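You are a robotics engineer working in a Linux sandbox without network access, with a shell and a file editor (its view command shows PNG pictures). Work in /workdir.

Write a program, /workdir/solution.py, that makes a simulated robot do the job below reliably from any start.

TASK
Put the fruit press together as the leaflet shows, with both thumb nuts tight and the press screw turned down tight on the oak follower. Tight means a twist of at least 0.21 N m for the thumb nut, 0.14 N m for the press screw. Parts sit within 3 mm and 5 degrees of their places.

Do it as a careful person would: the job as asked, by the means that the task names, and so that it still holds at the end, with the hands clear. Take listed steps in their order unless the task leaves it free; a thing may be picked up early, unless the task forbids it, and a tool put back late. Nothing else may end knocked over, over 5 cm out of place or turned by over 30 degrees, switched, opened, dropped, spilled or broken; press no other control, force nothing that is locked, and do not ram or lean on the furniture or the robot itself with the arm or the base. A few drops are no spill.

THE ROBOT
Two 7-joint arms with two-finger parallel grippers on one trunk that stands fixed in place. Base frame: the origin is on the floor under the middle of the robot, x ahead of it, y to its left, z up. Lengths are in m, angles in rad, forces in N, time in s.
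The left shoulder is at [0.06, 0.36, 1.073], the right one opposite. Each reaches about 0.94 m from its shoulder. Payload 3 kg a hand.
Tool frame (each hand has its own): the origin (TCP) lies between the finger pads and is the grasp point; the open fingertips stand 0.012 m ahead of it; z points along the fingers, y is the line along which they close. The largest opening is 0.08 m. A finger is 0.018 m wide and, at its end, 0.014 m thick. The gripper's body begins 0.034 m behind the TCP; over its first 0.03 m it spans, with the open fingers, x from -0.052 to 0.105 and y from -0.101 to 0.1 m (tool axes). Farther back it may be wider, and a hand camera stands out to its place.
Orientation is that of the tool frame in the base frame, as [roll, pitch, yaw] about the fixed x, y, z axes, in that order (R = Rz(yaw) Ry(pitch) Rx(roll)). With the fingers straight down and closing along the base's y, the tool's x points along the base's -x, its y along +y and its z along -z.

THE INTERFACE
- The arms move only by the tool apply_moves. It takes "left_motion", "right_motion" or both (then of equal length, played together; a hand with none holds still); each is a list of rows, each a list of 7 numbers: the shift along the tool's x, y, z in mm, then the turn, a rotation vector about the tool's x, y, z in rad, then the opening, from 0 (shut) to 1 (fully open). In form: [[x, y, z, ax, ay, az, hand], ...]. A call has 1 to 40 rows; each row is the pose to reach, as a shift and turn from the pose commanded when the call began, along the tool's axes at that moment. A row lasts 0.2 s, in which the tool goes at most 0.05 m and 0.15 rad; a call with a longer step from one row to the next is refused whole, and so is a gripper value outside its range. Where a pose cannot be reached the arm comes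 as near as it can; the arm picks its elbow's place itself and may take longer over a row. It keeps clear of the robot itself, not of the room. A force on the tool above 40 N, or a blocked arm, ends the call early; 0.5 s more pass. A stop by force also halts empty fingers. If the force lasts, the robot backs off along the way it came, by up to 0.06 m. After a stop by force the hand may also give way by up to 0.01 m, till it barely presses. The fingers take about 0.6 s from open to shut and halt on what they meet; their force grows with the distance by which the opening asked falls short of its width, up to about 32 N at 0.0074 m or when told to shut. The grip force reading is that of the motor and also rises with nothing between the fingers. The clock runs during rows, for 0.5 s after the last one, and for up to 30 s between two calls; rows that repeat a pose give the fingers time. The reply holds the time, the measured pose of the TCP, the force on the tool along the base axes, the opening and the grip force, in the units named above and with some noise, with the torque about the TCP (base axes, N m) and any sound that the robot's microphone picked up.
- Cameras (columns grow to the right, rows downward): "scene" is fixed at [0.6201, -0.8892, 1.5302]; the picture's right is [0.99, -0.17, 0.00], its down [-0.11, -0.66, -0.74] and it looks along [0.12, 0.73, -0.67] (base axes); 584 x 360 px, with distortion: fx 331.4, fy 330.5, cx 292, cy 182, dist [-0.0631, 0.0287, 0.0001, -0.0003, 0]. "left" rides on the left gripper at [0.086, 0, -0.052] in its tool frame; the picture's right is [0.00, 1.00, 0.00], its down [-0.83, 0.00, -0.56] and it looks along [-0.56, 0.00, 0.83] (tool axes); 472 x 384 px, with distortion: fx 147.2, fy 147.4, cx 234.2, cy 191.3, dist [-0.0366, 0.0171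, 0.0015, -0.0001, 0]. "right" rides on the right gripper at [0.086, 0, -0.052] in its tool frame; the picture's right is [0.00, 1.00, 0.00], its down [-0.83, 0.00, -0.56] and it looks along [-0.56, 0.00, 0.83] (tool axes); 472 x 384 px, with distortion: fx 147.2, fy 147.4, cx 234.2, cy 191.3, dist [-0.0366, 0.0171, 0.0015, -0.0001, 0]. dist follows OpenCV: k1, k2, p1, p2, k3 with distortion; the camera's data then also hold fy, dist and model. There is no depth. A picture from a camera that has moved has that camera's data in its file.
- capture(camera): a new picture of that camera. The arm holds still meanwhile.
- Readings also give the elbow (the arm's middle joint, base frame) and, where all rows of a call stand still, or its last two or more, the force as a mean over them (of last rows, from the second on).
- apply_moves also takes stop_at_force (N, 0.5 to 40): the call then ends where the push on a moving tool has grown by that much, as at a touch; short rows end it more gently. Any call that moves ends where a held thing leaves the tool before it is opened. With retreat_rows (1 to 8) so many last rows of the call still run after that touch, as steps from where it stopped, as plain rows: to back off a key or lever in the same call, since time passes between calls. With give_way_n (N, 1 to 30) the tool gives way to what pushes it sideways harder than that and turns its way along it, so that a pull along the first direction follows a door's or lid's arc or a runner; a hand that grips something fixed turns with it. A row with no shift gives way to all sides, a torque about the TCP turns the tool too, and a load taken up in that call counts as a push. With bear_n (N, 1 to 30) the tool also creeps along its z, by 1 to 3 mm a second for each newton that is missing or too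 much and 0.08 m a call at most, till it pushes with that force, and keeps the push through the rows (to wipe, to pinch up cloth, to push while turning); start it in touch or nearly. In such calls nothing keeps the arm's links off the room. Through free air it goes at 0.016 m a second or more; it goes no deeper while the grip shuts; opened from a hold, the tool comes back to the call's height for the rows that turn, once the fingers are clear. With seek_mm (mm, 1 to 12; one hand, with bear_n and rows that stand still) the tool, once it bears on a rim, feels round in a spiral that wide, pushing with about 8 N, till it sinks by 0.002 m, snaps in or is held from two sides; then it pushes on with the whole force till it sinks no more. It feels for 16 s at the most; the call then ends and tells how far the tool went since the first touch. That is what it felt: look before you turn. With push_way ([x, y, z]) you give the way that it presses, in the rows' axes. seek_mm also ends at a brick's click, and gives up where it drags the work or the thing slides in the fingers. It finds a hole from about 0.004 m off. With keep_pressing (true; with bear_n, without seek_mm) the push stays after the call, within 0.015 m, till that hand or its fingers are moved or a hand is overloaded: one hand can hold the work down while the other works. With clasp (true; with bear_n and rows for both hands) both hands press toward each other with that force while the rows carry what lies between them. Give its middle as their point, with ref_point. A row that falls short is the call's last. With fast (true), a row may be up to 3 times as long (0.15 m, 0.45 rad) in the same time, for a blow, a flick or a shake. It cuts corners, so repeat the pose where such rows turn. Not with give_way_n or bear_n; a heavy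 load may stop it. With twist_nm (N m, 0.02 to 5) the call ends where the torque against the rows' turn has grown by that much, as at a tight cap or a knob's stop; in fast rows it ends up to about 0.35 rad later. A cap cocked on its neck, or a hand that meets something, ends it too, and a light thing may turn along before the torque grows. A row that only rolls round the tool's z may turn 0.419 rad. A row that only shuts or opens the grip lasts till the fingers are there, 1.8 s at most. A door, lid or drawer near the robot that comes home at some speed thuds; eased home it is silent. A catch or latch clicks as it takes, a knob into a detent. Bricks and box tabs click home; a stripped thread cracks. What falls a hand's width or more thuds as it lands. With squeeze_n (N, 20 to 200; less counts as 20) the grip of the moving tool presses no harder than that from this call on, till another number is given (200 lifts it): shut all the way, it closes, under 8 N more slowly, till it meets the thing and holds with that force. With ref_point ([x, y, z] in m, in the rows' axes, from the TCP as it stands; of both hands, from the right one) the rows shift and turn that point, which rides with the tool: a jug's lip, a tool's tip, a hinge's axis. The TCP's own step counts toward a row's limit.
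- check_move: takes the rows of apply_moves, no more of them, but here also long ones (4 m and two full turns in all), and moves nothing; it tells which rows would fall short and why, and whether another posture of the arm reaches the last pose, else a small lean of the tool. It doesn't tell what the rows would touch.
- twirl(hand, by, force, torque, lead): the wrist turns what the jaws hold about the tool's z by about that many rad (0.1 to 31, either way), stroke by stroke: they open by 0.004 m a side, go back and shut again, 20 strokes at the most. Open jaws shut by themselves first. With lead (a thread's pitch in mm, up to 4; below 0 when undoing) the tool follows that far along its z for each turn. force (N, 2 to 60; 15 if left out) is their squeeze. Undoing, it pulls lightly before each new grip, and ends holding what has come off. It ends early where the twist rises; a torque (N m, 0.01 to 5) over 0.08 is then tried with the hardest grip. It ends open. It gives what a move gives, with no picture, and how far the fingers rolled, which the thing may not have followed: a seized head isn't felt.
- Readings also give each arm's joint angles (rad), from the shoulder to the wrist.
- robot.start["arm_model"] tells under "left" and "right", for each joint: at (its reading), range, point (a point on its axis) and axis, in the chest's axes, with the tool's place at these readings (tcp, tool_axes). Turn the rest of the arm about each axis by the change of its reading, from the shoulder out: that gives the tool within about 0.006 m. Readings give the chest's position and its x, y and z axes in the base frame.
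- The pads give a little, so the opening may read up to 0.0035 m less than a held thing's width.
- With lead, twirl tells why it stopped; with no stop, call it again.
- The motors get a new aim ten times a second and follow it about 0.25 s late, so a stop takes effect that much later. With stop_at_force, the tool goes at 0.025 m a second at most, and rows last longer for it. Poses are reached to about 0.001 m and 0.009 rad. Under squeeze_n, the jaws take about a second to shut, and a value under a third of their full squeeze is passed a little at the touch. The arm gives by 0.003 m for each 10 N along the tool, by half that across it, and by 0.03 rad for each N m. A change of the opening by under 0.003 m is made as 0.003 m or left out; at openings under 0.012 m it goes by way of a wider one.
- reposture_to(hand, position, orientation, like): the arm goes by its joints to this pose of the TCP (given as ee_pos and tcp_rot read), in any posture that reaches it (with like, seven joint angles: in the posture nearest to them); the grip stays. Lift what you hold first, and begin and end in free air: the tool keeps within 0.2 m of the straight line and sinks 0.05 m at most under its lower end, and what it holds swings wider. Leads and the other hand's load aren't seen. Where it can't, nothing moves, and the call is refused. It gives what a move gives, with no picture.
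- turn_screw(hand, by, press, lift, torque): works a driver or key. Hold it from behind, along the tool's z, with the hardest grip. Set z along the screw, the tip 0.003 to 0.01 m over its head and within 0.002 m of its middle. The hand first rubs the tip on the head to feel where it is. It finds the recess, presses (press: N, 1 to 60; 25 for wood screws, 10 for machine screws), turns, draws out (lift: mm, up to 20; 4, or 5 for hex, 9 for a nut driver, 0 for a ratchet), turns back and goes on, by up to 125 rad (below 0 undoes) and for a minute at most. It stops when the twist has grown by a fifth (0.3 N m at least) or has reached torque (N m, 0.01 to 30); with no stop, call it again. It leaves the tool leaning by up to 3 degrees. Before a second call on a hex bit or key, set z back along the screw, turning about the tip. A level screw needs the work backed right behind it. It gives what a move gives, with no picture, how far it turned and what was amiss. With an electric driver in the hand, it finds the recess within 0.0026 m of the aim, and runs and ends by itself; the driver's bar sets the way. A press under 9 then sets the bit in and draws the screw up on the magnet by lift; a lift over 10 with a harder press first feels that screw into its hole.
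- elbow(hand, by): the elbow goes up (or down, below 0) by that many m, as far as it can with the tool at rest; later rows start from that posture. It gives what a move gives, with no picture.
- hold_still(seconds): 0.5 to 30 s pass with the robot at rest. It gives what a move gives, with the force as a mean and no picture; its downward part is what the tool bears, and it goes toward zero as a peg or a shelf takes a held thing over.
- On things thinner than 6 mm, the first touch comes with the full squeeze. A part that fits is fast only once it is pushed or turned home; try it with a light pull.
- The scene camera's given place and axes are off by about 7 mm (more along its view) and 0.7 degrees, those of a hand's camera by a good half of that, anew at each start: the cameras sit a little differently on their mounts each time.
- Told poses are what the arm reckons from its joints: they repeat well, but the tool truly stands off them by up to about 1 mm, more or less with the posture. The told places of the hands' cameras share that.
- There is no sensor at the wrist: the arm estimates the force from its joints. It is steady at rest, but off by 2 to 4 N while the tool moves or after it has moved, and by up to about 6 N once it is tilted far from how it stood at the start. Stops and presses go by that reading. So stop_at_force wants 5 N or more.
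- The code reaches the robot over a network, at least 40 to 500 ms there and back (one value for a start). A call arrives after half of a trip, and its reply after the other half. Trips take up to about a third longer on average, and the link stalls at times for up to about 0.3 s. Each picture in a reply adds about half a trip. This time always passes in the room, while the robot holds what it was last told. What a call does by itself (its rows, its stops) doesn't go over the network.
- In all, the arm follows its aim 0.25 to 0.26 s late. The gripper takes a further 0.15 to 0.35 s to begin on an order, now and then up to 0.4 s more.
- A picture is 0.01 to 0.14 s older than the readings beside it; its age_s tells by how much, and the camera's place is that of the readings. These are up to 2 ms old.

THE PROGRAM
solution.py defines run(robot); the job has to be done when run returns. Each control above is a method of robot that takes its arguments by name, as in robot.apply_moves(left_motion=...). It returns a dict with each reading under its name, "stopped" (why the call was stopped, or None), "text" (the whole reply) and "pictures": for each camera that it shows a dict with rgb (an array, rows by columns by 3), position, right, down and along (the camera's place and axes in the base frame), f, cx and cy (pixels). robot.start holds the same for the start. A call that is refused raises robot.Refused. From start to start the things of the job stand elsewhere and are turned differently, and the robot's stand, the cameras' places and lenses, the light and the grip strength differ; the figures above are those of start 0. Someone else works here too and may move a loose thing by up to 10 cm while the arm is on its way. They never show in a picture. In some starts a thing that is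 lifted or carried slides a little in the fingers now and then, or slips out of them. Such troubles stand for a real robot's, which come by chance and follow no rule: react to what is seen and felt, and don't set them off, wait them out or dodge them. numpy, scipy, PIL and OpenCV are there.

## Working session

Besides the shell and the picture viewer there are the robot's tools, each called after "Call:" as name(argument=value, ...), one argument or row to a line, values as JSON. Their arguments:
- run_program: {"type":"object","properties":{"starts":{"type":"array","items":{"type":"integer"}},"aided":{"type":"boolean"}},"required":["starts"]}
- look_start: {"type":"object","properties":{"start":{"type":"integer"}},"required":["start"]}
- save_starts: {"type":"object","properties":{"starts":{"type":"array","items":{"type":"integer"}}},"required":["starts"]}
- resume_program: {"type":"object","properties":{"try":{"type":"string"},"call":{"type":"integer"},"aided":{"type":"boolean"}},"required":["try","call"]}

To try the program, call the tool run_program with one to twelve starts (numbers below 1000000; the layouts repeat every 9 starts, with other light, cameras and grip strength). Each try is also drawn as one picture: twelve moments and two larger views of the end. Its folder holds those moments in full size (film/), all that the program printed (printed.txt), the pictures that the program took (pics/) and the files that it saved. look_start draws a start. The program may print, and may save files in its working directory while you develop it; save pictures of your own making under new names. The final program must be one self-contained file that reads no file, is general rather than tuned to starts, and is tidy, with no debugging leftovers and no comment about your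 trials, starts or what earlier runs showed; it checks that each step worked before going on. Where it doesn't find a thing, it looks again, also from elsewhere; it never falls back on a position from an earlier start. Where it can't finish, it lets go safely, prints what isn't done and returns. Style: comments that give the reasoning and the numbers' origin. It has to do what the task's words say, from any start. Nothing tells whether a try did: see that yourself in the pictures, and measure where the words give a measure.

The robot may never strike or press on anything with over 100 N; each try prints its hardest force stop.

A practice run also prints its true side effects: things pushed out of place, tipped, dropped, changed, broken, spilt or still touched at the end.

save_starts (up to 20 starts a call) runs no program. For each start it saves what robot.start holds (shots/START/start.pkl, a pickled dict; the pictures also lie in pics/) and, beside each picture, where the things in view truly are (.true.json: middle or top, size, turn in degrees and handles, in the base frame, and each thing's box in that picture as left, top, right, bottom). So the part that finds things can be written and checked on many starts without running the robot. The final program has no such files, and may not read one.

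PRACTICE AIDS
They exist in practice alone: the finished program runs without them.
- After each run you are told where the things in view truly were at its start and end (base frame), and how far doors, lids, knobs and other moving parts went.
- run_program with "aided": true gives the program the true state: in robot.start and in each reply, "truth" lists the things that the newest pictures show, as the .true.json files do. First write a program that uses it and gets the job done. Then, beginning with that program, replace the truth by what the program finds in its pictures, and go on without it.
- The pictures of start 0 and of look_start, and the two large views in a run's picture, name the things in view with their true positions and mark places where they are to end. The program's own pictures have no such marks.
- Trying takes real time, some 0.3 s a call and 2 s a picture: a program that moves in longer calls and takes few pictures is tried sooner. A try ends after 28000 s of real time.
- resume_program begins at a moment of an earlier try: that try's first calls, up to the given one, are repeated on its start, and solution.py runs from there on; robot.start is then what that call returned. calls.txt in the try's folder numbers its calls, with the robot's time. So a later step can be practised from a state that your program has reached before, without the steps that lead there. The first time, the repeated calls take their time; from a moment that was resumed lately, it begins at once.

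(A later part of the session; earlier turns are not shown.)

```bash
cd /workdir; cat src/b_parts.py; cat src/c_vision.py
```

```text
# ----------------------------------------------------------------------------------------------
# The parts. Sizes were measured on the parts; z = 0 is the face on which a part stands.
# ----------------------------------------------------------------------------------------------

STAVES = 11
STAVE_SIZE, STAVE_HEIGHT = (0.012, 0.032), 0.105
SOCKET_RADIUS, SOCKET_TOP, WELL_FLOOR, WELL_RADIUS = 0.066, 0.0484, 0.030, 0.056
ROD_SPAN, POST_TOP, ROD_TOP = 0.125, 0.100, 0.2055
DISC_HEIGHT, HOOP_HEIGHT, FOLLOWER_HEIGHT, SLEEVE_HEIGHT = 0.017, 0.021, 0.118, 0.072
BAR_HEIGHT, BOSS_TOP, NUT_HEIGHT, SCREW_HEIGHT = 0.018, 0.026, 0.016, 0.1
RACK_SLOTS = [(x, y) for x in (-0.052, 0, 0.052) for y in (-0.031, 0.031)]
RACK_FLOOR, RACK_TOP, STAND_TOP = 0.008, 0.0262, 0.012
STAND_PEGS, STAND_SCREW = (-0.052, -0.008), 0.04


def base_shape():
    """The axis of the basket is z, and x points away from the spout, at the first socket."""
    shape = Shape().ring_block(WELL_RADIUS, 0.079, 0.02, SOCKET_TOP, RED).ring_block(0.099, 0.1028, 0.02, 0.0508, RED)
    shape.block(circle(0.1), 0.02, WELL_FLOOR, RED).rim(0.1028, 0.0508)
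    shape.add_spots(np.vstack([circle(0.03, count=4), circle(0.09, count=12)]) + WELL_FLOOR * UP, RED)
    for angle in TURN * np.arange(STAVES) / STAVES:
        shape.slot(rectangle(STAVE_SIZE, SOCKET_RADIUS * heading(angle)[:2], angle), SOCKET_TOP)
    shape.block(rectangle((0.04, 0.024), (-0.113, 0)), 0.027, 0.04, RED)
    shape.add_spots([[-0.112, 0, 0.032], [-0.125, 0, 0.032]], RED)
    for y in -ROD_SPAN, ROD_SPAN:
        shape.join(Shape(bevel=0.0015).prism(rectangle((0.1685, 0.0265)), 0, 0.013, RED), frame((0, 1.006 * y, 0)))
        shape.block(rectangle((0.03, 0.0456), (0, 0.974 * y)), 0, 0.027, RED)
        shape.drum(0.0112, 0.027, POST_TOP, RED, (0, y))
        shape.block(circle(0.004, (0, y)), POST_TOP, ROD_TOP).barrels.append((0, y, POST_TOP, ROD_TOP, 0.0038))
        shape.rim(0.0036, ROD_TOP, (0, y), widths=(0, 1))
    return shape


def disc_shape():
    shape = Shape().drum(0.0547, 0, 0.003, MIRROR, ends=PALE).drum(0.0105, 0.003, DISC_HEIGHT, MIRROR)
    shape.add_spots(circle(0.05, count=12) + 0.003 * UP, PALE)
    return shape


def hoop_shape():
    """A wall that goes round the staves, and on top a flange that rests on them."""
    shape = Shape().ring_block(0.0745, 0.0785, 0, 0.018, BLACK).ring_block(0.0613, 0.078, 0.018, HOOP_HEIGHT, BLACK)
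    shape.rim(0.0785, 0, facing=-1).rim(0.078, HOOP_HEIGHT, widths=(0.016, HOOP_HEIGHT))
    shape.rim(0.0745, 0, facing=-1, side=-1, widths=(0.004, 0.018)).rim(0.0613, 0.018, facing=-1, side=-1, widths=(0, 0))
    shape.rim(0.0613, HOOP_HEIGHT, side=-1).barrels.append((0, 0, 0, HOOP_HEIGHT, 0.0782))
    shape.add_spots(circle(0.069, count=12) + HOOP_HEIGHT * UP, BLACK)
    return shape


def bar_shape():
    shape = Shape().prism(rectangle((0.2855, 0.034)), 0, BAR_HEIGHT, RED)
    shape.drum(0.015, BAR_HEIGHT, BOSS_TOP, BRASS, bore=0.0072)
    for x in -ROD_SPAN, ROD_SPAN:
        shape.hole(0.0045, BAR_HEIGHT, (x, 0))
        shape.add_spots([[x * share, 0, BAR_HEIGHT] for share in (0.3, 0.55)], RED)
    return shape


def screw_shape():
    """The knob is a hexagon with cut corners; two of its flats face along y."""
    knob = np.vstack([carry(frame(yaw=TURN * (k + 0.5) / 6), [[0.025, -0.01, 0], [0.025, 0.01, 0]]) for k in range(6)])
    return Shape().drum(0.006, 0, 0.085, MIRROR).prism(knob, 0.085, 0.098, BLACK)


def rack_shape():
    shape = Shape().prism(rectangle((0.1475, 0.119)), 0, RACK_TOP, WALNUT)
    for slot in RACK_SLOTS:
        shape.slot(rectangle((0.014, 0.034), slot), RACK_TOP)
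    return shape


def stand_shape():
    shape = Shape().prism(rectangle((0.14, 0.07)), 0, STAND_TOP, WALNUT)
    return shape.drum(0.02, STAND_TOP, 0.038, WALNUT, (STAND_SCREW, 0))


BASE, DISC, HOOP, BAR = base_shape(), disc_shape(), hoop_shape(), bar_shape()
SCREW, RACK, STAND = screw_shape(), rack_shape(), stand_shape()
STAVE = Shape(bevel=0.0024).prism(rectangle(STAVE_SIZE), 0, STAVE_HEIGHT, OAK)
FOLLOWER = Shape().drum(0.058, 0, 0.015, OAK).drum(0.0148, 0.015, FOLLOWER_HEIGHT, OAK, ends=PALE)
SLEEVE = Shape().drum(0.011, 0, SLEEVE_HEIGHT, MIRROR, bore=0.0043)
NUT = Shape().drum(0.009, 0, 0.0055, BRASS).drum(0.0147, 0.0055, NUT_HEIGHT, BRASS, bore=0.004)


def finger_shape(opening):
    """Both fingers in the tool frame, for an opening in m; they widen toward the palm."""
    shape = Shape()
    for side in -1, 1:
        shape.block(rectangle((0.018, 0.014), (0, side * (opening / 2 + 0.007))), -0.012, 0.012)
        shape.block(rectangle((0.02, 0.017), (0, side * (opening / 2 + 0.013))), -0.024, -0.012)
        shape.block(rectangle((0.02, 0.016), (0, side * (opening / 2 + 0.019))), -0.034, -0.024)
    return shape


def body_shape():
    """The gripper's body, the block on its back, the camera on its arm, and the wrist, in the tool frame."""
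    shape = Shape().block(rectangle((0.046, 0.204)), -0.05, -0.034).block(rectangle((0.06, 0.204)), -0.115, -0.05)
    shape.block(rectangle((0.025, 0.036), (-0.0405, 0)), -0.087, -0.045)
    shape.block(rectangle((0.036, 0.03), (0.09, 0)), -0.088, -0.049)
    shape.block(rectangle((0.05, 0.03), (0.05, 0)), -0.11, -0.08)
    return shape.block(circle(0.047), -0.29, -0.1).block(rectangle((0.05, 0.18)), -0.155, -0.11)


BODY = body_shape()
# The forearm's end, round the axis of the sixth joint; it bulges toward the robot's middle.
KNUCKLES = {side: Shape().block(circle(0.052), *ends).block(rectangle((0.1, 0.088), (0, -0.044)), -0.052, 0.052)
            for side, ends in (('left', (-0.13, 0.055)), ('right', (-0.055, 0.13)))}
FINGERS_DOWN = np.diag([-1.0, 1, -1, 1])
PADS = frame(0.006 * UP)  # the middle of what the pads grip with, in the tool frame
ANY_YAW = tuple(TURN * np.arange(24) / 24)


@dataclass(frozen=True)
class Kind:
    """How a kind of part is taken and put in."""

    shape: Shape
    width: float  # between the pads
    opening: float  # of the fingers on their way to it and from it
    floor: float  # height of the fingertips on the part
    yaws: tuple  # of the hand on the part
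    seats: list  # its places on the base
    tops: list  # spots at which the fingers can press it home
    entry: float  # height over its seat at which it first meets the other parts
    mouth: float  # the same for the narrow way in
    guided: float  # the same for where it can be let go
    last: float = 0.0  # the same for where its thread begins, or the fingers come down on the staves
    offsets: tuple = (0.0,)  # of the grip from the part's axis
    lead: float = 0.0  # of its thread, in mm
    torque: float = 0.0  # in N m, at which the task calls it tight
    reversible: bool = False  # whether it is the same either way up
    stands: bool = True  # whether it can be stood on the bench
    pinches: tuple = ()  # more ways to take it when it has fallen: floor, width and yaws


def grip_at(floor, yaw, lean, offset):
    """The tool's pose on a part, with the fingertips' lowest corner at the height of floor.

    The pads' middle, 6 mm behind their ends, lies on the part's axis or by offset beside it.
    """
    height = floor + 0.006 * abs(np.cos(lean)) + 0.009 * abs(np.sin(lean))
    return frame(yaw=yaw) @ frame((0, offset, height), turn=(0, -lean, 0)) @ FINGERS_DOWN @ inverse(PADS)


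def on_rods(height):
    return [frame((0, y, height)) for y in (ROD_SPAN, -ROD_SPAN)]


# The parts stack: staves and disc stand at the floor's level, the bar lies on the sleeves.
STAVE_TOP, BAR_LEVEL = WELL_FLOOR + STAVE_HEIGHT, POST_TOP + SLEEVE_HEIGHT
FOLLOWER_LEVEL = WELL_FLOOR + DISC_HEIGHT + 0.0005
SOCKETS = [frame(SOCKET_RADIUS * heading(angle) + WELL_FLOOR * UP, angle) for angle in TURN * np.arange(STAVES) / STAVES]
# In the order of the leaflet's steps.
KINDS = {
    'drain disc': Kind(DISC, 0.021, 0.04, 0.0045, ANY_YAW, [frame(WELL_FLOOR * UP)], [DISC_HEIGHT * UP],
                       entry=0.0185, mouth=0.0185, guided=0.008),
    'stave': Kind(STAVE, 0.012, 0.024, 0.084, (TURN / 4, -TURN / 4), SOCKETS, [STAVE_HEIGHT * UP],
                  entry=STAVE_HEIGHT, mouth=0.0185, guided=0.012, reversible=True,
                  pinches=tuple((z, width, (yaw, yaw + TURN / 2)) for z in (0.004, 0.024, 0.043, 0.062, 0.082)
                                for width, yaw in zip(STAVE_SIZE, (TURN / 4, 0)))),
    'hoop': Kind(HOOP, 0.017, 0.034, 0.011, ANY_YAW, [frame((STAVE_TOP - 0.018) * UP)],
                 circle(0.069, count=3, phase=TURN / 4) + HOOP_HEIGHT * UP,
                 entry=0.018, mouth=0.018, guided=0.0155, last=0.008, offsets=(0.069, -0.069)),
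    'follower': Kind(FOLLOWER, 0.03, 0.05, 0.094, ANY_YAW, [frame(FOLLOWER_LEVEL * UP)], [FOLLOWER_HEIGHT * UP],
                     entry=0.091, mouth=0.091, guided=0.03, pinches=((0.07, 0.03, ANY_YAW),)),
    'sleeve': Kind(SLEEVE, 0.022, 0.036, 0.056, ANY_YAW, on_rods(POST_TOP), [],
                   entry=0.1055, mouth=0.1055, guided=0.07, last=0.013, reversible=True,
                   pinches=tuple((z, 0.022, ANY_YAW) for z in (0, 0.012, 0.027, 0.042))),
    'crossbar': Kind(BAR, 0.034, 0.05, 0.002, (0, TURN / 2), [frame(BAR_LEVEL * UP, TURN / 4)],
                     [(x, 0, BAR_HEIGHT) for x in (0.09, -0.09)], entry=0.034, mouth=0.014, guided=0.012),
    'thumb nut': Kind(NUT, 0.029, 0.045, 0.003, ANY_YAW, on_rods(BAR_LEVEL + BAR_HEIGHT), [NUT_HEIGHT * UP],
                      entry=0.0157, mouth=0.0157, guided=0.0105, last=0.006, lead=1.25, torque=0.21),
    'press screw': Kind(SCREW, 0.0505, 0.068, 0.08, ANY_YAW[::2], [frame((FOLLOWER_LEVEL + FOLLOWER_HEIGHT) * UP)],
                        [SCREW_HEIGHT * UP], entry=0.033, mouth=0.033, guided=0.022, last=0.016, lead=3, torque=0.14,
                        stands=False, pinches=((0.06, 0.012, ANY_YAW[::2]),)),
}


def righted(part):
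    """The same part, told the right way up if both its ends are alike."""
    return part.overturned() if KINDS[part.name].reversible and part.tilt > TURN / 4 else part


# ----------------------------------------------------------------------------------------------
# Seeing
# ----------------------------------------------------------------------------------------------

# Colours as log(R / G), log(G / B) and log brightness, less those of the bench: middles and half widths.
COLOURS = {RED: ((1.15, 0.07, -0.5), (0.7, 0.25, 2)), OAK: ((0.29, 0.38, 0), (0.15, 0.19, 1)),
           WALNUT: ((0.17, 0.19, -0.4), (0.11, 0.13, 0.9)), BRASS: ((0.27, 0.85, -0.2), (0.2, 0.48, 1.2)),
           PALE: ((0.05, 0.06, 0.45), (0.12, 0.12, 0.48)), BLACK: ((0.04, 0.02, -0.9), (0.13, 0.13, 0.62)),
           GREY: ((0, 0, -0.1), (0.09, 0.09, 0.6))}
FOUND = 0.3  # a part that is there scores 0.4 to 0.8, anything else under 0.2 as a rule
STILL_THERE = 0.18  # where a part is expected, less proof will do


class Eye:
    """A hand camera: how it truly sits on its mount, and what the bench's grey looks like to it."""

    def __init__(self):
        self.correction = np.eye(4)
        self.grey = None


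class View:
    """One picture, freed of distortion, with its edge and colour maps."""

    def __init__(self, picture, eye, hand):
        self.eye, self.hand = eye, hand
        self.told = frame(picture['position'])
        self.told[:3, :3] = Rotation.from_matrix(np.c_[picture['right'], picture['down'], picture['along']]).as_matrix()
        self.focal = np.array([picture['f'], picture.get('fy', picture['f'])])
        self.centre = np.array([picture['cx'], picture['cy']])
        lens = np.array([[self.focal[0], 0, self.centre[0]], [0, self.focal[1], self.centre[1]], [0, 0, 1]])
        self.size = np.array(picture['rgb'].shape[1::-1])
        maps = cv2.initUndistortRectifyMap(lens, np.array(picture.get('dist', [0.0] * 5), float), None, lens,
                                           tuple(int(n) for n in self.size), cv2.CV_32FC1)
        image = cv2.remap(picture['rgb'].astype(np.float32), *maps, cv2.INTER_CUBIC, borderMode=cv2.BORDER_REPLICATE)
        # Lower down the picture shows only the gripper's body.
        self.size[1] = self.centre[1] + 0.75 * self.focal[1]
        self.image = image[:self.size[1]].clip(0, 255)
        self.slope_u, self.slope_v = (cv2.Scharr(self.image, -1, *way) / 32 for way in ((1, 0), (0, 1)))
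        self.ways, self.colours = self.edge_map(), self.colour_maps()

    def edge_map(self):
        """The way of each edge as a doubled angle; the strength levels off above the grain's.

        Colour counts double, since wood and bench differ more in colour than in brightness.
        """
        level = self.image.mean(2, keepdims=True)
        image = level + 2 * cv2.GaussianBlur(self.image - level, (0, 0), 0.7)
        u, v = (cv2.Scharr(image, -1, *way) / 32 for way in ((1, 0), (0, 1)))
        uu, vv, uv = (u * u).mean(2), (v * v).mean(2), (u * v).mean(2)
        return np.dstack([uu - vv, 2 * uv]) / (uu + vv + 1 + 4 * np.percentile(uu + vv, 25))[..., None]

    def colour_maps(self):
        light = np.log(cv2.GaussianBlur(self.image, (0, 0), 0.7) + 6)
        level = light.mean(2)
        tint = np.dstack([light[..., :2] - light[..., 1:], level])
        if self.eye.grey is None:
            # The bench is the commonest grey in a first view from above.
            greys = tint[:int(0.8 * len(tint))].reshape(-1, 3)
            self.eye.grey = np.median(greys[np.abs(greys[:, :2]).max(1) < 0.25], 0)
        maps = [1 / (1 + (((tint - self.eye.grey - middle) / width) ** 2).sum(2) ** 2)
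                for middle, width in COLOURS.values()]
        maps.append(np.clip((cv2.GaussianBlur(level, (0, 0), 4) - level) / 0.2, 0, 1))
        return [m.astype(np.float32) for m in maps]

    @property
    def pose(self):
        return self.told @ self.eye.correction

    def pixels(self, points):
        """Where points in the camera's axes show, and whether they are in the picture."""
        depth = np.maximum(points[..., 2:], 1e-3)
        pixels = points[..., :2] / depth * self.focal + self.centre
        return pixels, (depth[..., 0] > 0.01) & ((pixels > 6) & (pixels < self.size - 7)).all(-1)

    @staticmethod
    def across(points, tangents):
        """Unit normals, in the picture, of edges given in the camera's axes."""
        way = unit(tangents[..., :2] * points[..., 2:] - points[..., :2] * tangents[..., 2:])
        return np.stack([-way[..., 1], way[..., 0]], -1)

    def visible(self, thing, others):
        """The edges and colour spots of a thing that nothing known hides, in the thing's own axes."""
        eye = (inverse(thing.pose) @ self.pose)[:3, 3]
        edges, spots = thing.shape.outline(eye, self.focal[0]), thing.shape.spots
        points = np.vstack([edges[:, :3], spots[:, :3]])
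        seen = self.pixels(carry(inverse(self.pose) @ thing.pose, points))[1]
        seen[seen] = ~thing.shape.hides(points[seen], eye, -0.001)
        for other in [self.hand, *others]:
            if other.original is not thing.original:
                into = inverse(other.pose)
< truncated lines 277-281 >
... colour agreement, and their counts."""
        into = (inverse(self.pose) @ poses).astype(np.float32)
        turn, shift = into[:, :3, :3].transpose(0, 2, 1), into[:, None, :3, 3]
        sums = np.zeros((4, len(poses)))
        if len(edges):
            points = edges[:, :3].astype(np.float32) @ turn + shift
            pixels, inside = self.pixels(points)
            u, v = np.moveaxis(self.across(points, edges[:, 3:6].astype(np.float32) @ turn), -1, 0)
            ways = lookup(self.ways, pixels)
            sums[0] = ((ways[..., 0] * (u * u - v * v) + ways[..., 1] * 2 * u * v) * inside).sum(1)
            sums[1] = inside.sum(1)
        for colour in np.unique(spots[:, 3]):
            pixels, inside = self.pixels(spots[spots[:, 3] == colour, :3].astype(np.float32) @ turn + shift)
            sums[2] += (lookup(self.colours[int(colour)], pixels) * inside).sum(1)
            sums[3] += inside.sum(1)
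        return sums

    def find_edges(self, edges, pose, reach):
        """Looks across each edge for the picture's own: the pixels found, their normals and weights."""
        into = inverse(self.pose) @ pose
        points = carry(into, edges[:, :3])
        pixels, _ = self.pixels(points)
        normals = self.across(points, edges[:, 3:6] @ into[:3, :3].T)
        dark = np.sign(((self.pixels(points + 1e-4 * edges[:, 6:] @ into[:3, :3].T)[0] - pixels) * normals).sum(1))
        steps = np.arange(-reach - 0.25, reach + 0.3, 0.25)
        line = pixels[:, None] + steps[:, None] * normals[:, None]
        slope = (lookup(self.slope_u, line, cv2.INTER_CUBIC) * normals[:, :1, None]
                 + lookup(self.slope_v, line, cv2.INTER_CUBIC) * normals[:, 1:, None])
        strength = np.where(dark[:, None] == 0, length(slope), -dark[:, None] * slope.sum(2) / np.sqrt(3))
        before, middle, after = strength[:, :-2], strength[:, 1:-1], strength[:, 2:]
        merit = np.where((middle >= before) & (middle > after), middle, 0) * np.exp(-(steps[1:-1] / reach) ** 2)
        best = np.arange(len(edges)), merit.argmax(1)
        bend = np.minimum(before[best] - 2 * middle[best] + after[best], -1e-6)
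        offsets = steps[1:-1][best[1]] + 0.125 * np.clip((before[best] - after[best]) / bend, -1, 1)
        # Slopes under 4 grey levels a pixel are grain; from 16 on an edge counts in full.
        weights = np.where(merit[best] > 0, np.clip((middle[best] - 4) / 12, 0, 1), 0)
        return pixels + offsets[:, None] * normals, normals, weights


def lookup(image, pixels, how=cv2.INTER_LINEAR):
    return cv2.remap(image, np.clip(pixels, -9, 9999).astype(np.float32), None, how)


def scores(views, samples, poses):
    """How well the pictures bear out each pose, from 0 to 1: edge agreement, scaled by that of colour."""
    result = []
    for chunk in np.array_split(poses, len(poses) // 2000 + 1):
        edge, edge_count, colour, colour_count = sum(view.evidence(*sample, chunk) for view, sample in zip(views, samples))
        # The added counts keep a few lucky points from passing for a whole part.
        result.append(edge / (edge_count + 5) * (0.3 + 0.7 * (colour + 0.5) / (colour_count + 1)))
    return np.concatenate(result)


def score(views, thing, others):
    return scores(views, [view.visible(thing, others) for view in views], thing.pose[None])[0]


def share_in_sight(views, thing, others):
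    """How much of a thing's outline the pictures can show."""
    facing = sum(len(thing.shape.outline((inverse(thing.pose) @ view.pose)[:3, 3], view.focal[0])) for view in views)
    return sum(len(view.visible(thing, others)[0]) for view in views) / facing


def fit(views, thing, others, spread, pivot=None, eye_spread=(0,) * 6, reaches=(3, 2, 1.5, 1.5)):
    """Moves a thing till its edges lie on those of the pictures, and returns its pose.

    spread: how far it may plausibly shift and turn, in the axes of pivot; 0 holds that freedom.
    eye_spread: the same for the camera on its mount, which is then corrected along with it.
    """
    pivot = frame(thing.place) if pivot is None else pivot
    spread = np.r_[spread, eye_spread]
    eye, start = views[0].eye, views[0].eye.correction
    change, pose = np.zeros(12), thing.pose
    for reach in reaches:
        samples = [view.visible(thing.at(pose), others)[0] for view in views]
        found = [(view, edges[:, :3], *view.find_edges(edges, pose, reach))
                 for view, edges in zip(views, samples) if len(edges)]
        for _ in range(4):
            # Gauss-Newton steps in units of the spread; an edge is taken to be good to a pixel.
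            normal, pull = np.eye(12), -change / np.maximum(spread, 1e-9)
            for view, points, pixels, normals, weights in found:
                into = inverse(view.pose)
                points = carry(into @ pose, points)
                misses = ((view.pixels(points)[0] - pixels) * normals).sum(1)
                slope = normals * view.focal / points[:, 2:]
                slope = np.c_[slope, -(slope * points[:, :2]).sum(1) / points[:, 2]]
                axes, origin = (into @ pivot)[:3, :3], carry(into @ pivot, change[:3])
                rates = np.c_[slope @ axes, np.cross(points - origin, slope) @ axes, -slope, -np.cross(points, slope)] * spread
                weights = weights / (1 + (misses / (0.3 * reach)) ** 2)
                normal += rates.T @ (rates * weights[:, None])
                pull -= rates.T @ (misses * weights)
            change += np.linalg.solve(normal, pull) * spread
            pose = pivot @ frame(change[:3], turn=change[3:6]) @ inverse(pivot) @ thing.pose
            eye.correction = start @ frame(change[6:9], turn=change[9:])
    return pose


def moved(pose, pivot, changes):
    """A pose after each of many changes: three shifts and three turns in the axes of pivot."""
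    moves = np.tile(np.eye(4), (len(changes), 1, 1))
    moves[:, :3, :3], moves[:, :3, 3] = Rotation.from_rotvec(changes[:, 3:]).as_matrix(), changes[:, :3]
    return pivot @ moves @ (inverse(pivot) @ pose)


def variants(pose, pivot, *ranges):
    return moved(pose, pivot, np.stack(np.meshgrid(*ranges, indexing='ij'), -1).reshape(-1, 6))


def span(half, step):
    count = int(round(half / step))
    return step * np.arange(-count, count + 1)


def match(views, thing, others, shift, turn, step=0.002):
    """The best pose of a thing on its support within a shift and a turn of where it is, and its score."""
    middle = thing.skin.mean(0)
    size = length((thing.skin - middle)[:, :2]).max()
    poses = variants(thing.pose, frame(middle), span(shift, step), span(shift, step), [0], [0], [0],
                     span(turn, 1.5 * step / size))
    marks = scores(views, [view.visible(thing, others) for view in views], poses)
    return poses[marks.argmax()], marks.max()


def settle(views, thing, others, shift, turn):
    """Like match, but to a fraction of a pixel."""
    pose, _ = match(views, thing, others, shift, turn)
    pose = fit(views, thing.at(pose), others, (0.003, 0.003, 0, 0, 0, 0.2 * turn))
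    return pose, score(views, thing.at(pose), others)


def search(views, thing, others, middle, half, turn):
    """Looks for a thing all over a piece of the bench; returns its best pose and the score.

    turn: how far, either way, it may be turned from how it stands now.
    Its colours, on a coarse grid, pick the places at which its edges are then tried.
    """
    step, size = 0.008, length(thing.shape.skin - thing.shape.skin.mean(0)).max()
    yaw_step = min(0.3, 2 * step / size)
    start = shifted(thing.pose, (middle - thing.skin.mean(0)) * (1, 1, 0))
    poses = variants(start, frame(middle), span(half[0], step), span(half[1], step), [0], [0], [0], span(turn, yaw_step))
    # Each of its colours has to show, so their shares are multiplied. Bare steel has only its holes to go by.
    spots = thing.shape.spots[~thing.shape.hides(thing.shape.spots[:, :3], thing.pose[2, :3], -0.0005)]
    marks = np.ones(len(poses))
    for colour in set(spots[:, 3]) - {HOLE} or {HOLE}:
        sample = np.random.default_rng(0).permutation(spots[spots[:, 3] == colour])[:20]
        for chunk in np.array_split(np.arange(len(poses)), len(poses) // 20000 + 1):
            *_, agreement, count = sum(view.evidence([], sample, poses[chunk]) for view in views)
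            marks[chunk] *= 0.1 + agreement / (count + 0.3 * len(sample))
    anchors = carry(inverse(start), middle + circle(0.5 * size * (turn > 0), count=2))
    ends = anchors @ poses[:, :3, :3].transpose(0, 2, 1) + poses[:, None, :3, 3]
    taken = cKDTree(np.vstack([other.skin[:, :2] for other in others] + [np.zeros(2)]))
    room = 0.3 * np.ptp(thing.shape.skin, axis=0)[:2].min()
    marks[taken.query(ends.mean(1)[:, :2], distance_upper_bound=room)[0] < room] = 0
    found = []
    for _ in range(20):
        best = marks.argmax()
        found.append(match(views, thing.at(poses[best]), others, 1.6 * step, yaw_step * (turn > 0), 0.003))
        marks[length(ends - ends[best]).max(1) < 2.6 * step] = 0
    found.sort(key=lambda hit: -hit[1] * (taken.query(thing.at(hit[0]).middle[:2])[0] > room))
    return max((settle(views, thing.at(pose), others, 0.006, 0.1 * (turn > 0)) for pose, _ in found[:4]), key=lambda hit: hit[1])


class Clues:
    """Where a picture shows a shape's colours although nothing known explains them."""

    def __init__(self, view, shape, others, on_bench):
        self.view = view
        chosen = np.random.default_rng(0).permutation(len(shape.skin))[:80]
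        self.points, self.coat = shape.skin[chosen].astype(np.float32), shape.coat[chosen].astype(np.float32)
        # The known things are painted from the back to the front, with their depth and colour.
        points = carry(inverse(view.pose), np.vstack([other.skin for other in others]))
        colours = np.concatenate([other.shape.coat[:, 3] for other in others])
        pixels, inside = view.pixels(points)
        known = np.full((*view.image.shape[:2], 2), -1, np.float32)
        for k in sorted(np.flatnonzero(inside), key=lambda k: -points[k, 2]):
            radius = 0.6 * Shape.SKIN_SPACING * view.focal[0] / points[k, 2]
            cv2.circle(known, np.round(pixels[k]).astype(int), round(radius), (points[k, 2], colours[k]), -1)
        self.depth = np.where(known[..., 0] < 0, np.inf, known[..., 0]).astype(np.float32)
        beyond = (known[..., 0] < 0) & ~on_bench
        self.maps = {}
        for colour in set(self.coat[:, 3].astype(int)):
            # Steel that faces up mirrors the pale ceiling, but only in a streak.
            surprise = view.colours[PALE] - 0.25 if colour == MIRROR else view.colours[colour] - 0.4
            self.maps[colour] = np.where(beyond | (known[..., 1] == colour), np.minimum(surprise, 0.03), surprise)

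    def likeness(self, poses):
        """For many poses of the shape: the sum of the clues over what would show of it."""
        into = (inverse(self.view.pose) @ poses).astype(np.float32)
        turn = into[:, :3, :3].transpose(0, 2, 1)
        points = self.points @ turn + into[:, None, :3, 3]
        pixels, inside = self.view.pixels(points)
        shown = np.maximum(0, -np.einsum('npk,npk->np', self.coat[:, :3] @ turn, unit(points)))
        shown *= inside & (points[..., 2] < lookup(self.depth, pixels, cv2.INTER_NEAREST) + 0.012)
        shown *= np.where(self.coat[:, 3] == MIRROR, np.maximum(0, poses[:, 2, :3] @ self.coat[:, :3].T), 1)
        return sum((lookup(image, pixels) * shown) @ (self.coat[:, 3] == colour) for colour, image in self.maps.items())


def climb(thing, rate, shift, scales):
    """Shifts and turns a thing at random, by ever less, and keeps what rates best; returns it and its rating."""
    dice, size = np.random.default_rng(0), np.ptp(thing.shape.skin, axis=0) / 2
    # About each axis it is turned so far that its surface moves as much as by the shift.
    spread = shift / np.r_[1, 1, 1, np.hypot(np.roll(size, 1), np.roll(size, 2))]
    for scale in scales:
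        pivot = shifted(thing.pose, thing.middle - thing.place)
        poses = moved(thing.pose, pivot, dice.normal(size=(500, 6)) * spread * np.linspace(0, scale, 500)[:, None])
        marks = rate(poses)
        thing = thing.at(poses[marks.argmax()])
    return thing, marks.max()


def sharpen(views, thing, others):
    """Brings a thing that is right to a few mm onto the pictures' edges, in all six freedoms."""
    for shift in 0.005, 0.003:
        samples = [view.visible(thing, others) for view in views]
        thing, _ = climb(thing, partial(scores, views, samples), shift, (1, 0.7, 0.5))
    return thing.at(fit(views, thing, others, (0.002, 0.002, 0.002, 0.1, 0.1, 0.1), frame(thing.middle), reaches=(2, 1.5)))


def rock(views, thing, others):
    """A thing that has caught on its way into a berth, as high and as askew as the pictures show it."""
    poses = variants(thing.pose, thing.pose, [0], [0], np.arange(0, 0.035, 0.003), span(0.3, 0.025), span(0.3, 0.025), [0])
    return thing.at(poses[scores(views, [view.visible(thing, others) for view in views], poses).argmax()])


def lay_out(views, thing, others, floor):
    """A thing in every way in which it can rest on a floor about where it is, each at its best fit."""
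    rests, skin = thing.shape.rests, thing.shape.skin
    depths = ((thing.shape.corners - skin.mean(0) * UP) @ rests.T).max(0)
    for down in rests[np.unique(np.c_[rests[:, 2], 100 * depths].round(1), axis=0, return_index=True)[1]]:
        laid = thing.resting(down, floor)
        for pose in variants(laid.pose, frame(laid.middle), [0], [0], [0], [0], [0], ANY_YAW[::2]):
            yield thing.at(settle(views, thing.at(pose), others, 0.008, TURN / 24)[0])


def guess(clues, thing, relief, middle, half):
    """Likely poses of a thing that may stand, lie or lean anywhere near a place, the likeliest first."""
    dice, count, found = np.random.default_rng(0), 20000, []
    centre = carry(inverse(thing.pose), thing.middle)

    def rate(poses):
        return np.concatenate([sum(clue.likeness(chunk) for clue in clues) for chunk in np.array_split(poses, len(poses) // 2000 + 1)])

    for tilts in np.zeros(count), dice.normal(TURN / 4, 0.3, count), np.arccos(dice.uniform(-1, 1, count)):
        poses = np.tile(np.eye(4), (count, 1, 1))
        poses[:, :3, :3] = Rotation.from_euler('ZYZ', np.insert(dice.uniform(0, TURN, (count, 2)), 1, tilts, 1)).as_matrix()
        places = middle + dice.uniform(-half, half, (count, 3))
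        poses[:, :3, 3] = places - poses[:, :3, :3] @ centre
        poses[:, 2, 3] -= relief.clearance(clues[0].points @ poses[:, :3, :3].transpose(0, 2, 1) + poses[:, None, :3, 3])
        marks = rate(poses)
        for _ in range(6):
            best = marks.argmax()
            found.append(climb(thing.at(poses[best]), rate, 0.01, (1, 1, 0.7, 0.5, 0.3)))
            marks[length((places - places[best])[:, :2]) < half / 8] = -np.inf
    return [thing for thing, _ in sorted(found, key=lambda hit: -hit[1])]
```

```bash
cd /workdir; cat dev/tail.py; echo ------; cat dev/x4.py; echo ------; cat dev/t29.py; echo ------; cat dev/vt.py; echo -----; cat dev/build.sh; ls; ls runs 2>/dev/null | tail
```

```text
# ======== development wrapper (not part of the final program) ========
import pickle as _pk, time as _tm, traceback as _tb
np.set_printoptions(suppress=True, linewidth=250, precision=4)
_S = dict(calls=0, n=0, t=0.0, log=None, job=None)
def _log(*a):
    print(f"[{_S['calls']} {_S['t']:.0f}]", *a, file=_S['log'], flush=True)
def _mm(x): return (np.asarray(x) * 1000).round(1)
def _d6(A, B):
    M = inverse(A) @ B
    return f'{_mm(M[:3,3])} {_mm(Rotation.from_matrix(M[:3,:3]).as_rotvec()).round()}'
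class _Robot:
    def __init__(s, r): s.r = r; s.start = r.start; s.Refused = r.Refused
    def __getattr__(s, name):
        def call(**k):
            r = getattr(s.r, name)(**k); _S['calls'] += 1
            if 'time' in r: _S['t'] = r['time']
            if name != 'capture':
                h = k.get('hand') or ('left' if 'left_motion' in k else 'right')
                extra = {x: r[x] for x in r if not x.startswith(('left', 'right', 'chest', 'text', 'pic', 'stop', 'time', 'truth'))}
                _log('  ', name[:5], h[0], len(k.get(h + '_motion', [])), 'F' if 'stop_at_force' in k else '', r[h + '_ee_pos'], r[h + '_wrist_force'], r[h + '_gripper_width'], r[h + '_finger_force'], (r['stopped'] or '')[:60], extra or '', 'J', np.round(r[h + '_joint angles'][:3], 2))
            return r
        return call
def _wrap(owner, name, after):
    f = getattr(owner, name) if isinstance(owner, type) else owner[name]
    def g(*a, **k): return after(f, *a, **k)
    if isinstance(owner, type): setattr(owner, name, g)
    else: owner[name] = g
def _things(b): return [(t.name, t.pose, b.things.index(b.holder_of(t)) if b.holder_of(t) else None) for t in b.things]
def _view(f, s, picture, eye, hand):
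    f(s, picture, eye, hand); job = _S['job']; arm = [a for a in job.arms if a.eye is eye][0]
    pic = dict(picture); pic['rgb'] = cv2.imencode('.png', pic['rgb'])[1]
    _pk.dump(dict(pic=pic, tool=hand.pose, width=arm.width, eye=(eye.correction, eye.grey), side=arm.side, things=_things(job.bench), height=job.bench.height, front=job.bench.front,
                  load=arm.load and (arm.load.name, arm.load.pose)), open(f"v{_S['calls']:04d}.pk", 'wb'))
    _log('look', arm.side[0], 'drift', _mm(arm.drift))
_wrap(View, '__init__', _view)
def _settle(f, views, thing, *a):
    r = f(views, thing, *a)
    if not _S.get('quiet'): _log('settle', thing.name, _d6(thing.pose, r[0]), f'{r[1]:.2f}')
    return r
_wrap(globals(), 'settle', _settle)
def _search(f, views, thing, *a):
    if _S.get('quiet'): return f(views, thing, *a)
    _S['quiet'] = 1; r = f(views, thing, *a); _S['quiet'] = 0
    _log('search', thing.name, r[0][:3, 3], f'{bearing(r[0][:3,0]):.2f} up {r[0][2,:3].round(1)} score {r[1]:.2f}'); return r
_wrap(globals(), 'search', _search)
def _measure(f, s, arm, *a):
    p = arm.load.pose.copy(); r = f(s, arm, *a); _log('inhand', arm.load.name, _d6(p, arm.load.pose), _S.get('score')); return r
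def _cbase(f, s, *a):
    b = s.bench.base.pose; f(s, *a); _log('base', _d6(b, s.bench.base.pose), _S.get('score'))
_wrap(Job, 'check_base', _cbase)
def _hunt(f, s, name, views, middle, half, *a):
    _S['quiet'] = 2; t, w = f(s, name, views, middle, half, *a); _S['quiet'] = 0
    _log('hunt', name, half, t.middle, f'tilt {np.degrees(t.tilt):.0f} worth {w:.2f}')
    _pk.dump((name, t.pose, w, middle, half, [h.pose for h in a]), open(f"h{_S['calls']:04d}.pk", 'wb')); return t, w
_wrap(Bench, 'hunt', _hunt)
def _setdown(f, s, arm, pose):
    _log('setdown', arm.load.name, pose[:3, 3], f'tilt {np.degrees(arm.load.at(pose).tilt):.0f}', arm.stance_for(pose @ inverse(arm.load.pose)).round(3)); return f(s, arm, pose)
_wrap(Job, 'set_down', _setdown)
def _drag(f, s, p):
    _log('drag', p.part.name, p.part.middle, p.part.at(p.goal).middle, round(bearing((p.goal @ inverse(p.part.pose))[:3, 0]), 2)); return f(s, p)
_wrap(Job, 'drag', _drag)
def _score(f, *a):
    r = f(*a); _S['score'] = round(float(r), 2); return r
_wrap(globals(), 'score', _score)
_wrap(Job, 'measure_load', _measure)
def _touch(f, s, spot, *a):
    r = f(s, spot, *a); _log('touch', spot, _mm(r)); return r
_wrap(Job, 'touch', _touch)
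def _take(f, s, p):
    _log('take', p.part.name, p.arm.side, p.arm.stance_for(p.part.pose @ p.grip).round(3), f'tilt {np.degrees(p.part.tilt):.0f} width {p.width}'); return f(s, p)
_wrap(Job, 'take', _take)
def _lower(f, s, arm, seat, *a):
    _S['seat'] = seat; _log('lower', arm.load.name, seat[:3, 3], arm.stance_for(s.bench.base.pose @ seat @ inverse(arm.load.pose)).round(3))
    try: return f(s, arm, seat, *a)
    finally: _S['seat'] = None
_wrap(Job, 'lower', _lower)
def _feel(f, s, *a, **k):
    r = f(s, *a, **k)
    if s.load and _S.get('seat') is not None: _log('felt', s.load.name, r, _d6(_S['job'].bench.base.pose @ _S['seat'], s.pose @ s.load.pose))
    return r
_wrap(Arm, 'feel', _feel)
def _adopt(f, s):
    if hasattr(s, 'aim'): _log('adopt', _mm(s.drift))
    f(s)
_wrap(Arm, 'adopt_reading', _adopt)
def _init(f, s, robot):
    f(s, robot); _S['job'] = s
    def step(task, g):
        _log('=====', task)
        _pk.dump(dict(things=_things(s.bench), height=s.bench.height, front=s.bench.front, ends=s.bench.ends, left=len(s.steps), task=task, trail=[(t.name, t.pose) for t in s.trail], busy=s.busy and s.busy.side,
                      arms=[dict(aim=a.aim, opening=a.opening, eye=(a.eye.correction, a.eye.grey), load=a.load and (a.load.name, a.load.pose), lw=a.load_width) for a in s.arms]), open(f"s{_S['calls']:04d}.pk", 'wb'))
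        if _STOP and _STOP in task: raise Trouble('dev stop')
        try: return g()
        except Exception as e:
            _log('!!!!!', type(e).__name__, e); raise
    s.steps = [(t, partial(step, t, g)) for t, g in s.steps]
    if _RESUME:
        d = _pk.load(open(_RESUME, 'rb')); b = s.bench; b.height, b.front, b.ends = d['height'], d['front'], d['ends']; _S['calls'] = int(_RESUME[-7:-3])
        b.things = [Thing(n, SHAPES[n], p) for n, p, h in d['things']]
        for t, (n, p, h) in zip(b.things, d['things']):
            if h is not None: b.things[h].riders.append(t)
        s.steps = s.steps[[t for t, _ in s.steps].index(d['task']):]; s.trail = [Thing(n, SHAPES[n], p) for n, p in d['trail']]
        for a, e in zip(s.arms, d['arms']):
            a.aim, a.opening, (a.eye.correction, a.eye.grey), a.load_width = e['aim'], e['opening'], e['eye'], e['lw']
            a.load = e['load'] and Thing(e['load'][0], SHAPES[e['load'][0]], e['load'][1])
            if d['busy'] == a.side: s.busy = a
_wrap(Job, '__init__', _init)
_run = run
def run(robot):
    _S['log'] = open('log.txt', 'w'); t0 = _tm.time()
    try: _run(_Robot(robot))
    except Exception: print(_tb.format_exc().replace('^','').replace('~','')[-700:])
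    print('calls', _S['calls'], 'sim', _S['t'], 'real', round(_tm.time() - t0))
------
# lowers the crossbar again and again, with errors put into the base's pose
def _cb4(f,s,*a):
    f(s,*a)
    if _S.get('err') is not None:
        _S['good']=s.bench.base.pose; e=_S['err']; s.bench.base.move_to(s.bench.base.pose@frame((e[0],e[1],0),e[2])); _S['err']=None
_wrap(Job,'check_base',_cb4)
def _stir4(f,s):
    _S['stirs']=_S.get('stirs',0)+1; f(s); _log('stirred',_d6(_S['good']@_S['seat'],s.pose@s.load.pose))
_wrap(Arm,'stir',_stir4)
def _lower4(f,job,arm,seat):
    if arm.load.name!='crossbar': return f(job,arm,seat)
    rng=np.random.default_rng(int(1e6*job.bench.base.place[1])%9999); out=[]
    for k in range(9):
        e=_S['err']=rng.uniform(-1,1,3)*(0.0015,0.0015,0.004)*(k>0); _S['stirs']=0; _log('ERR',_mm(e))
        try: h=f(job,arm,seat)
        except Mishap: print(*out); raise
        job.bench.base.move_to(_S['good']); out.append(f"{_S['stirs']//2}:{h*1000:.0f}")
        if _S['calls']>230: break
        if k<8: arm.go(raised(arm.aim,0.05-h),step=0.005)
    print(*out); return h
_wrap(Job,'lower',_lower4)
TRIES=TRIES[:6]
def _init4(f,s,robot):
    f(s,robot); s.steps=[x for x in s.steps if any(k in x[0] for k in ('find the','sleeve','crossbar'))]
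_wrap(Job,'__init__',_init4)
------
exec(open('/workdir/dev/vt.py').read())
items=[]
for run in ['029_start32','029_start39','027_start43','025_start39','024_start32','024_start26','024_start25','029_start43']:
    out=[]
    for n,_ in events(run,'look'):
        v,b,held=loadp(run,n)
        if held and held.name=='crossbar':
            pads,angles=v.hand.pose@PADS,span(0.12,0.002); poses=variants(held.pose,pads,[0],[0],[0],[0],angles,[0])
            m=scores([v],[v.visible(held,[])],poses); k=m.argmax(); p=fit([v],held.at(poses[k]),[],(0,0,0,0,0.005,0.003),pads,reaches=(2,1.5))
            a=Rotation.from_matrix((inverse(pads)@p@inverse(held.pose)@pads)[:3,:3]).as_rotvec()[1]
            out.append(f'{n}:{angles[k]*1000:.0f}/{a*1000:.0f}({m[k]:.2f},{m[abs(angles-angles[k])>0.02].max():.2f})')
            if len(out)==2: items.append((v,[held.at(poses[k])],[]))
            if len(out)>7: break
    print(run,*out)
overlay(items,cell=(200,300),cols=8,maxsc=3)
------
import sys,pickle,glob,os,time
src=''.join(open(f).read() for f in sorted(glob.glob('/workdir/src/[a-z]_*.py')))
exec(compile(src,'all','exec'))
np.set_printoptions(suppress=True,linewidth=200,precision=4)
CAMMOUNT=np.eye(4); CAMMOUNT[:3,:3]=Rotation.from_matrix(np.c_[[0,1,0],[-0.83,0,-0.56],[-0.56,0,0.83]]).as_matrix(); CAMMOUNT[:3,3]=[0.086,0,-0.052]
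_H={}
def H(o):
    if o not in _H: _H[o]=finger_shape(o)
    return _H[o]
def caleye(c):
    e=Eye(); e.correction=frame(c[:3],turn=-np.array(c[3:])); return e
def loadv(f,eye,o=0.08):
    d=pickle.load(open(f,'rb')); T=np.eye(4); T[:3,3],T[:3,:3]=d['tcp']
    return View(d['pic'],eye,Thing('hand',H(o),T))
def overlay(items,out='/workdir/tmp/a.png',cell=(600,450),cols=3,maxsc=6):
    ims=[]
    for it in items:
        v,things,others=it[:3]; label=it[3] if len(it)>3 else ''
        pts=[]
        for t in things:
            e,s=v.visible(t,others); M=inverse(v.pose)@t.pose
            pts.append((v.pixels(carry(M,e[:,:3]))[0],v.pixels(carry(M,s[:,:3]))[0]))
        allp=np.vstack([p[0] for p in pts]+[np.zeros((0,2))])
        if len(allp)==0: allp=np.array([[0,0],[472,300]])
        lo,hi=allp.min(0)-8,allp.max(0)+8; sc=min(maxsc,*(np.array(cell)/(hi-lo))); c=(lo+hi)/2
        A=np.array([[sc,0,cell[0]/2-sc*c[0]],[0,sc,cell[1]/2-sc*c[1]]])
        im=cv2.warpAffine(v.image[:,:,::-1].astype(np.uint8),A,cell,flags=cv2.INTER_CUBIC)
        for e,s in pts:
            for u in e@A[:,:2].T+A[:,2]: cv2.circle(im,tuple((u*8).astype(int)),8,(0,255,0),-1,cv2.LINE_AA,3)
            for u in s@A[:,:2].T+A[:,2]: cv2.circle(im,tuple((u*8).astype(int)),10,(255,255,0),-1,cv2.LINE_AA,3)
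        cv2.putText(im,label,(5,15),0,0.5,(0,255,255),1); ims.append(im)
    while len(ims)%cols: ims.append(ims[0]*0)
    cv2.imwrite(out,np.vstack([np.hstack(ims[i:i+cols]) for i in range(0,len(ims),cols)]))
def yawof(T): return bearing(T[:3,0])
def loadp(run,n):
    """a picture saved by the dev wrapper: view, bench, held thing"""
    f=glob.glob(f'/workdir/runs/{run}*/v{n:04d}.pk')[0]; d=pickle.load(open(f,'rb')); pic=dict(d['pic']); pic['rgb']=cv2.imdecode(pic['rgb'],1)
    eye=Eye(); eye.correction,eye.grey=d['eye']; v=View(pic,eye,Thing('fingers',finger_shape(d['width']),d['tool'])); v.side=d['side']
    b=Bench(); b.height,b.front=d['height'],d['front']; b.ends=pickle.load(open(sorted(glob.glob(os.path.dirname(f)+'/s*.pk'))[-1],'rb'))['ends']; b.things=[Thing(k,SHAPES[k],p) for k,p,h in d['things']]
    for t,(k,p,h) in zip(b.things,d['things']):
        if h is not None: b.things[h].riders.append(t)
    if b.ends is None and b.named('base'): b.ends=b.base.place[1]+np.array([-0.65,0.65])
    held=d['load'] and Thing(d['load'][0],SHAPES[d['load'][0]],d['tool']@d['load'][1])
    return v,b,held
import re
def d6(A,B):
    M=inverse(A)@B; return f'{(M[:3,3]*1e3).round(1)} {(Rotation.from_matrix(M[:3,:3]).as_rotvec()*1e3).round()}'
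def events(run,pat):
    return [(int(l[1:].split()[0]),l.split('] ',1)[1].strip()) for l in open(glob.glob(f'/workdir/runs/{run}/log.txt')[0]) if re.search(pat,l)]
class Fake: pass
def mkjob(run,task):
    """the job as it stood when a step first began"""
    r=Fake(); r.start=pickle.load(open('/workdir/shots/0/start.pkl','rb')); job=Job(r); b=job.bench
    d=next(d for d in (pickle.load(open(f,'rb')) for f in sorted(glob.glob(f'/workdir/runs/{run}/s0*.pk'))) if task in d['task'])
    b.height,b.front,b.ends=d['height'],d['front'],d['ends']
    b.things=[Thing(n,SHAPES[n],p) for n,p,h in d['things']]
    for t,(n,p,h) in zip(b.things,d['things']):
        if h is not None: b.things[h].riders.append(t)
    return job
def pstr(p):
    if not p: return 'NONE'
    s0,s1=p.arm.stance_for(p.part.pose@p.grip),p.arm.stance_for(p.goal@p.grip)
    return f'{p.arm.side[0]} w{p.width} y{s0[3]:.1f}>{s1[3]:.1f} l{length(s0[4:]):.2f}>{length(s1[4:]):.2f} t{np.degrees(p.part.tilt):.0f}>{np.degrees(p.part.at(p.goal).tilt):.0f} m{p.mark:.1f}'
-----
#!/bin/bash
# build.sh final | build.sh dev [resume state file] [stop text]
cd /workdir; cat src/[a-z]_*.py > solution.py
if [ "$1" = dev ]; then cat dev/tail.py >> solution.py; echo "_RESUME, _STOP = '$2', '$3'" >> solution.py; [ -n "$4" ] && cat "$4" >> solution.py; fi
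python3 -c "import solution" && wc -l solution.py
dev
pics
runs
shots
solution.py
src
src_bak_025
src_bak_027
start0
tmp
028_start32
028_start37
028_start39
028_start43
028_start48
029_start24
029_start26
029_start32
029_start39
029_start43
```

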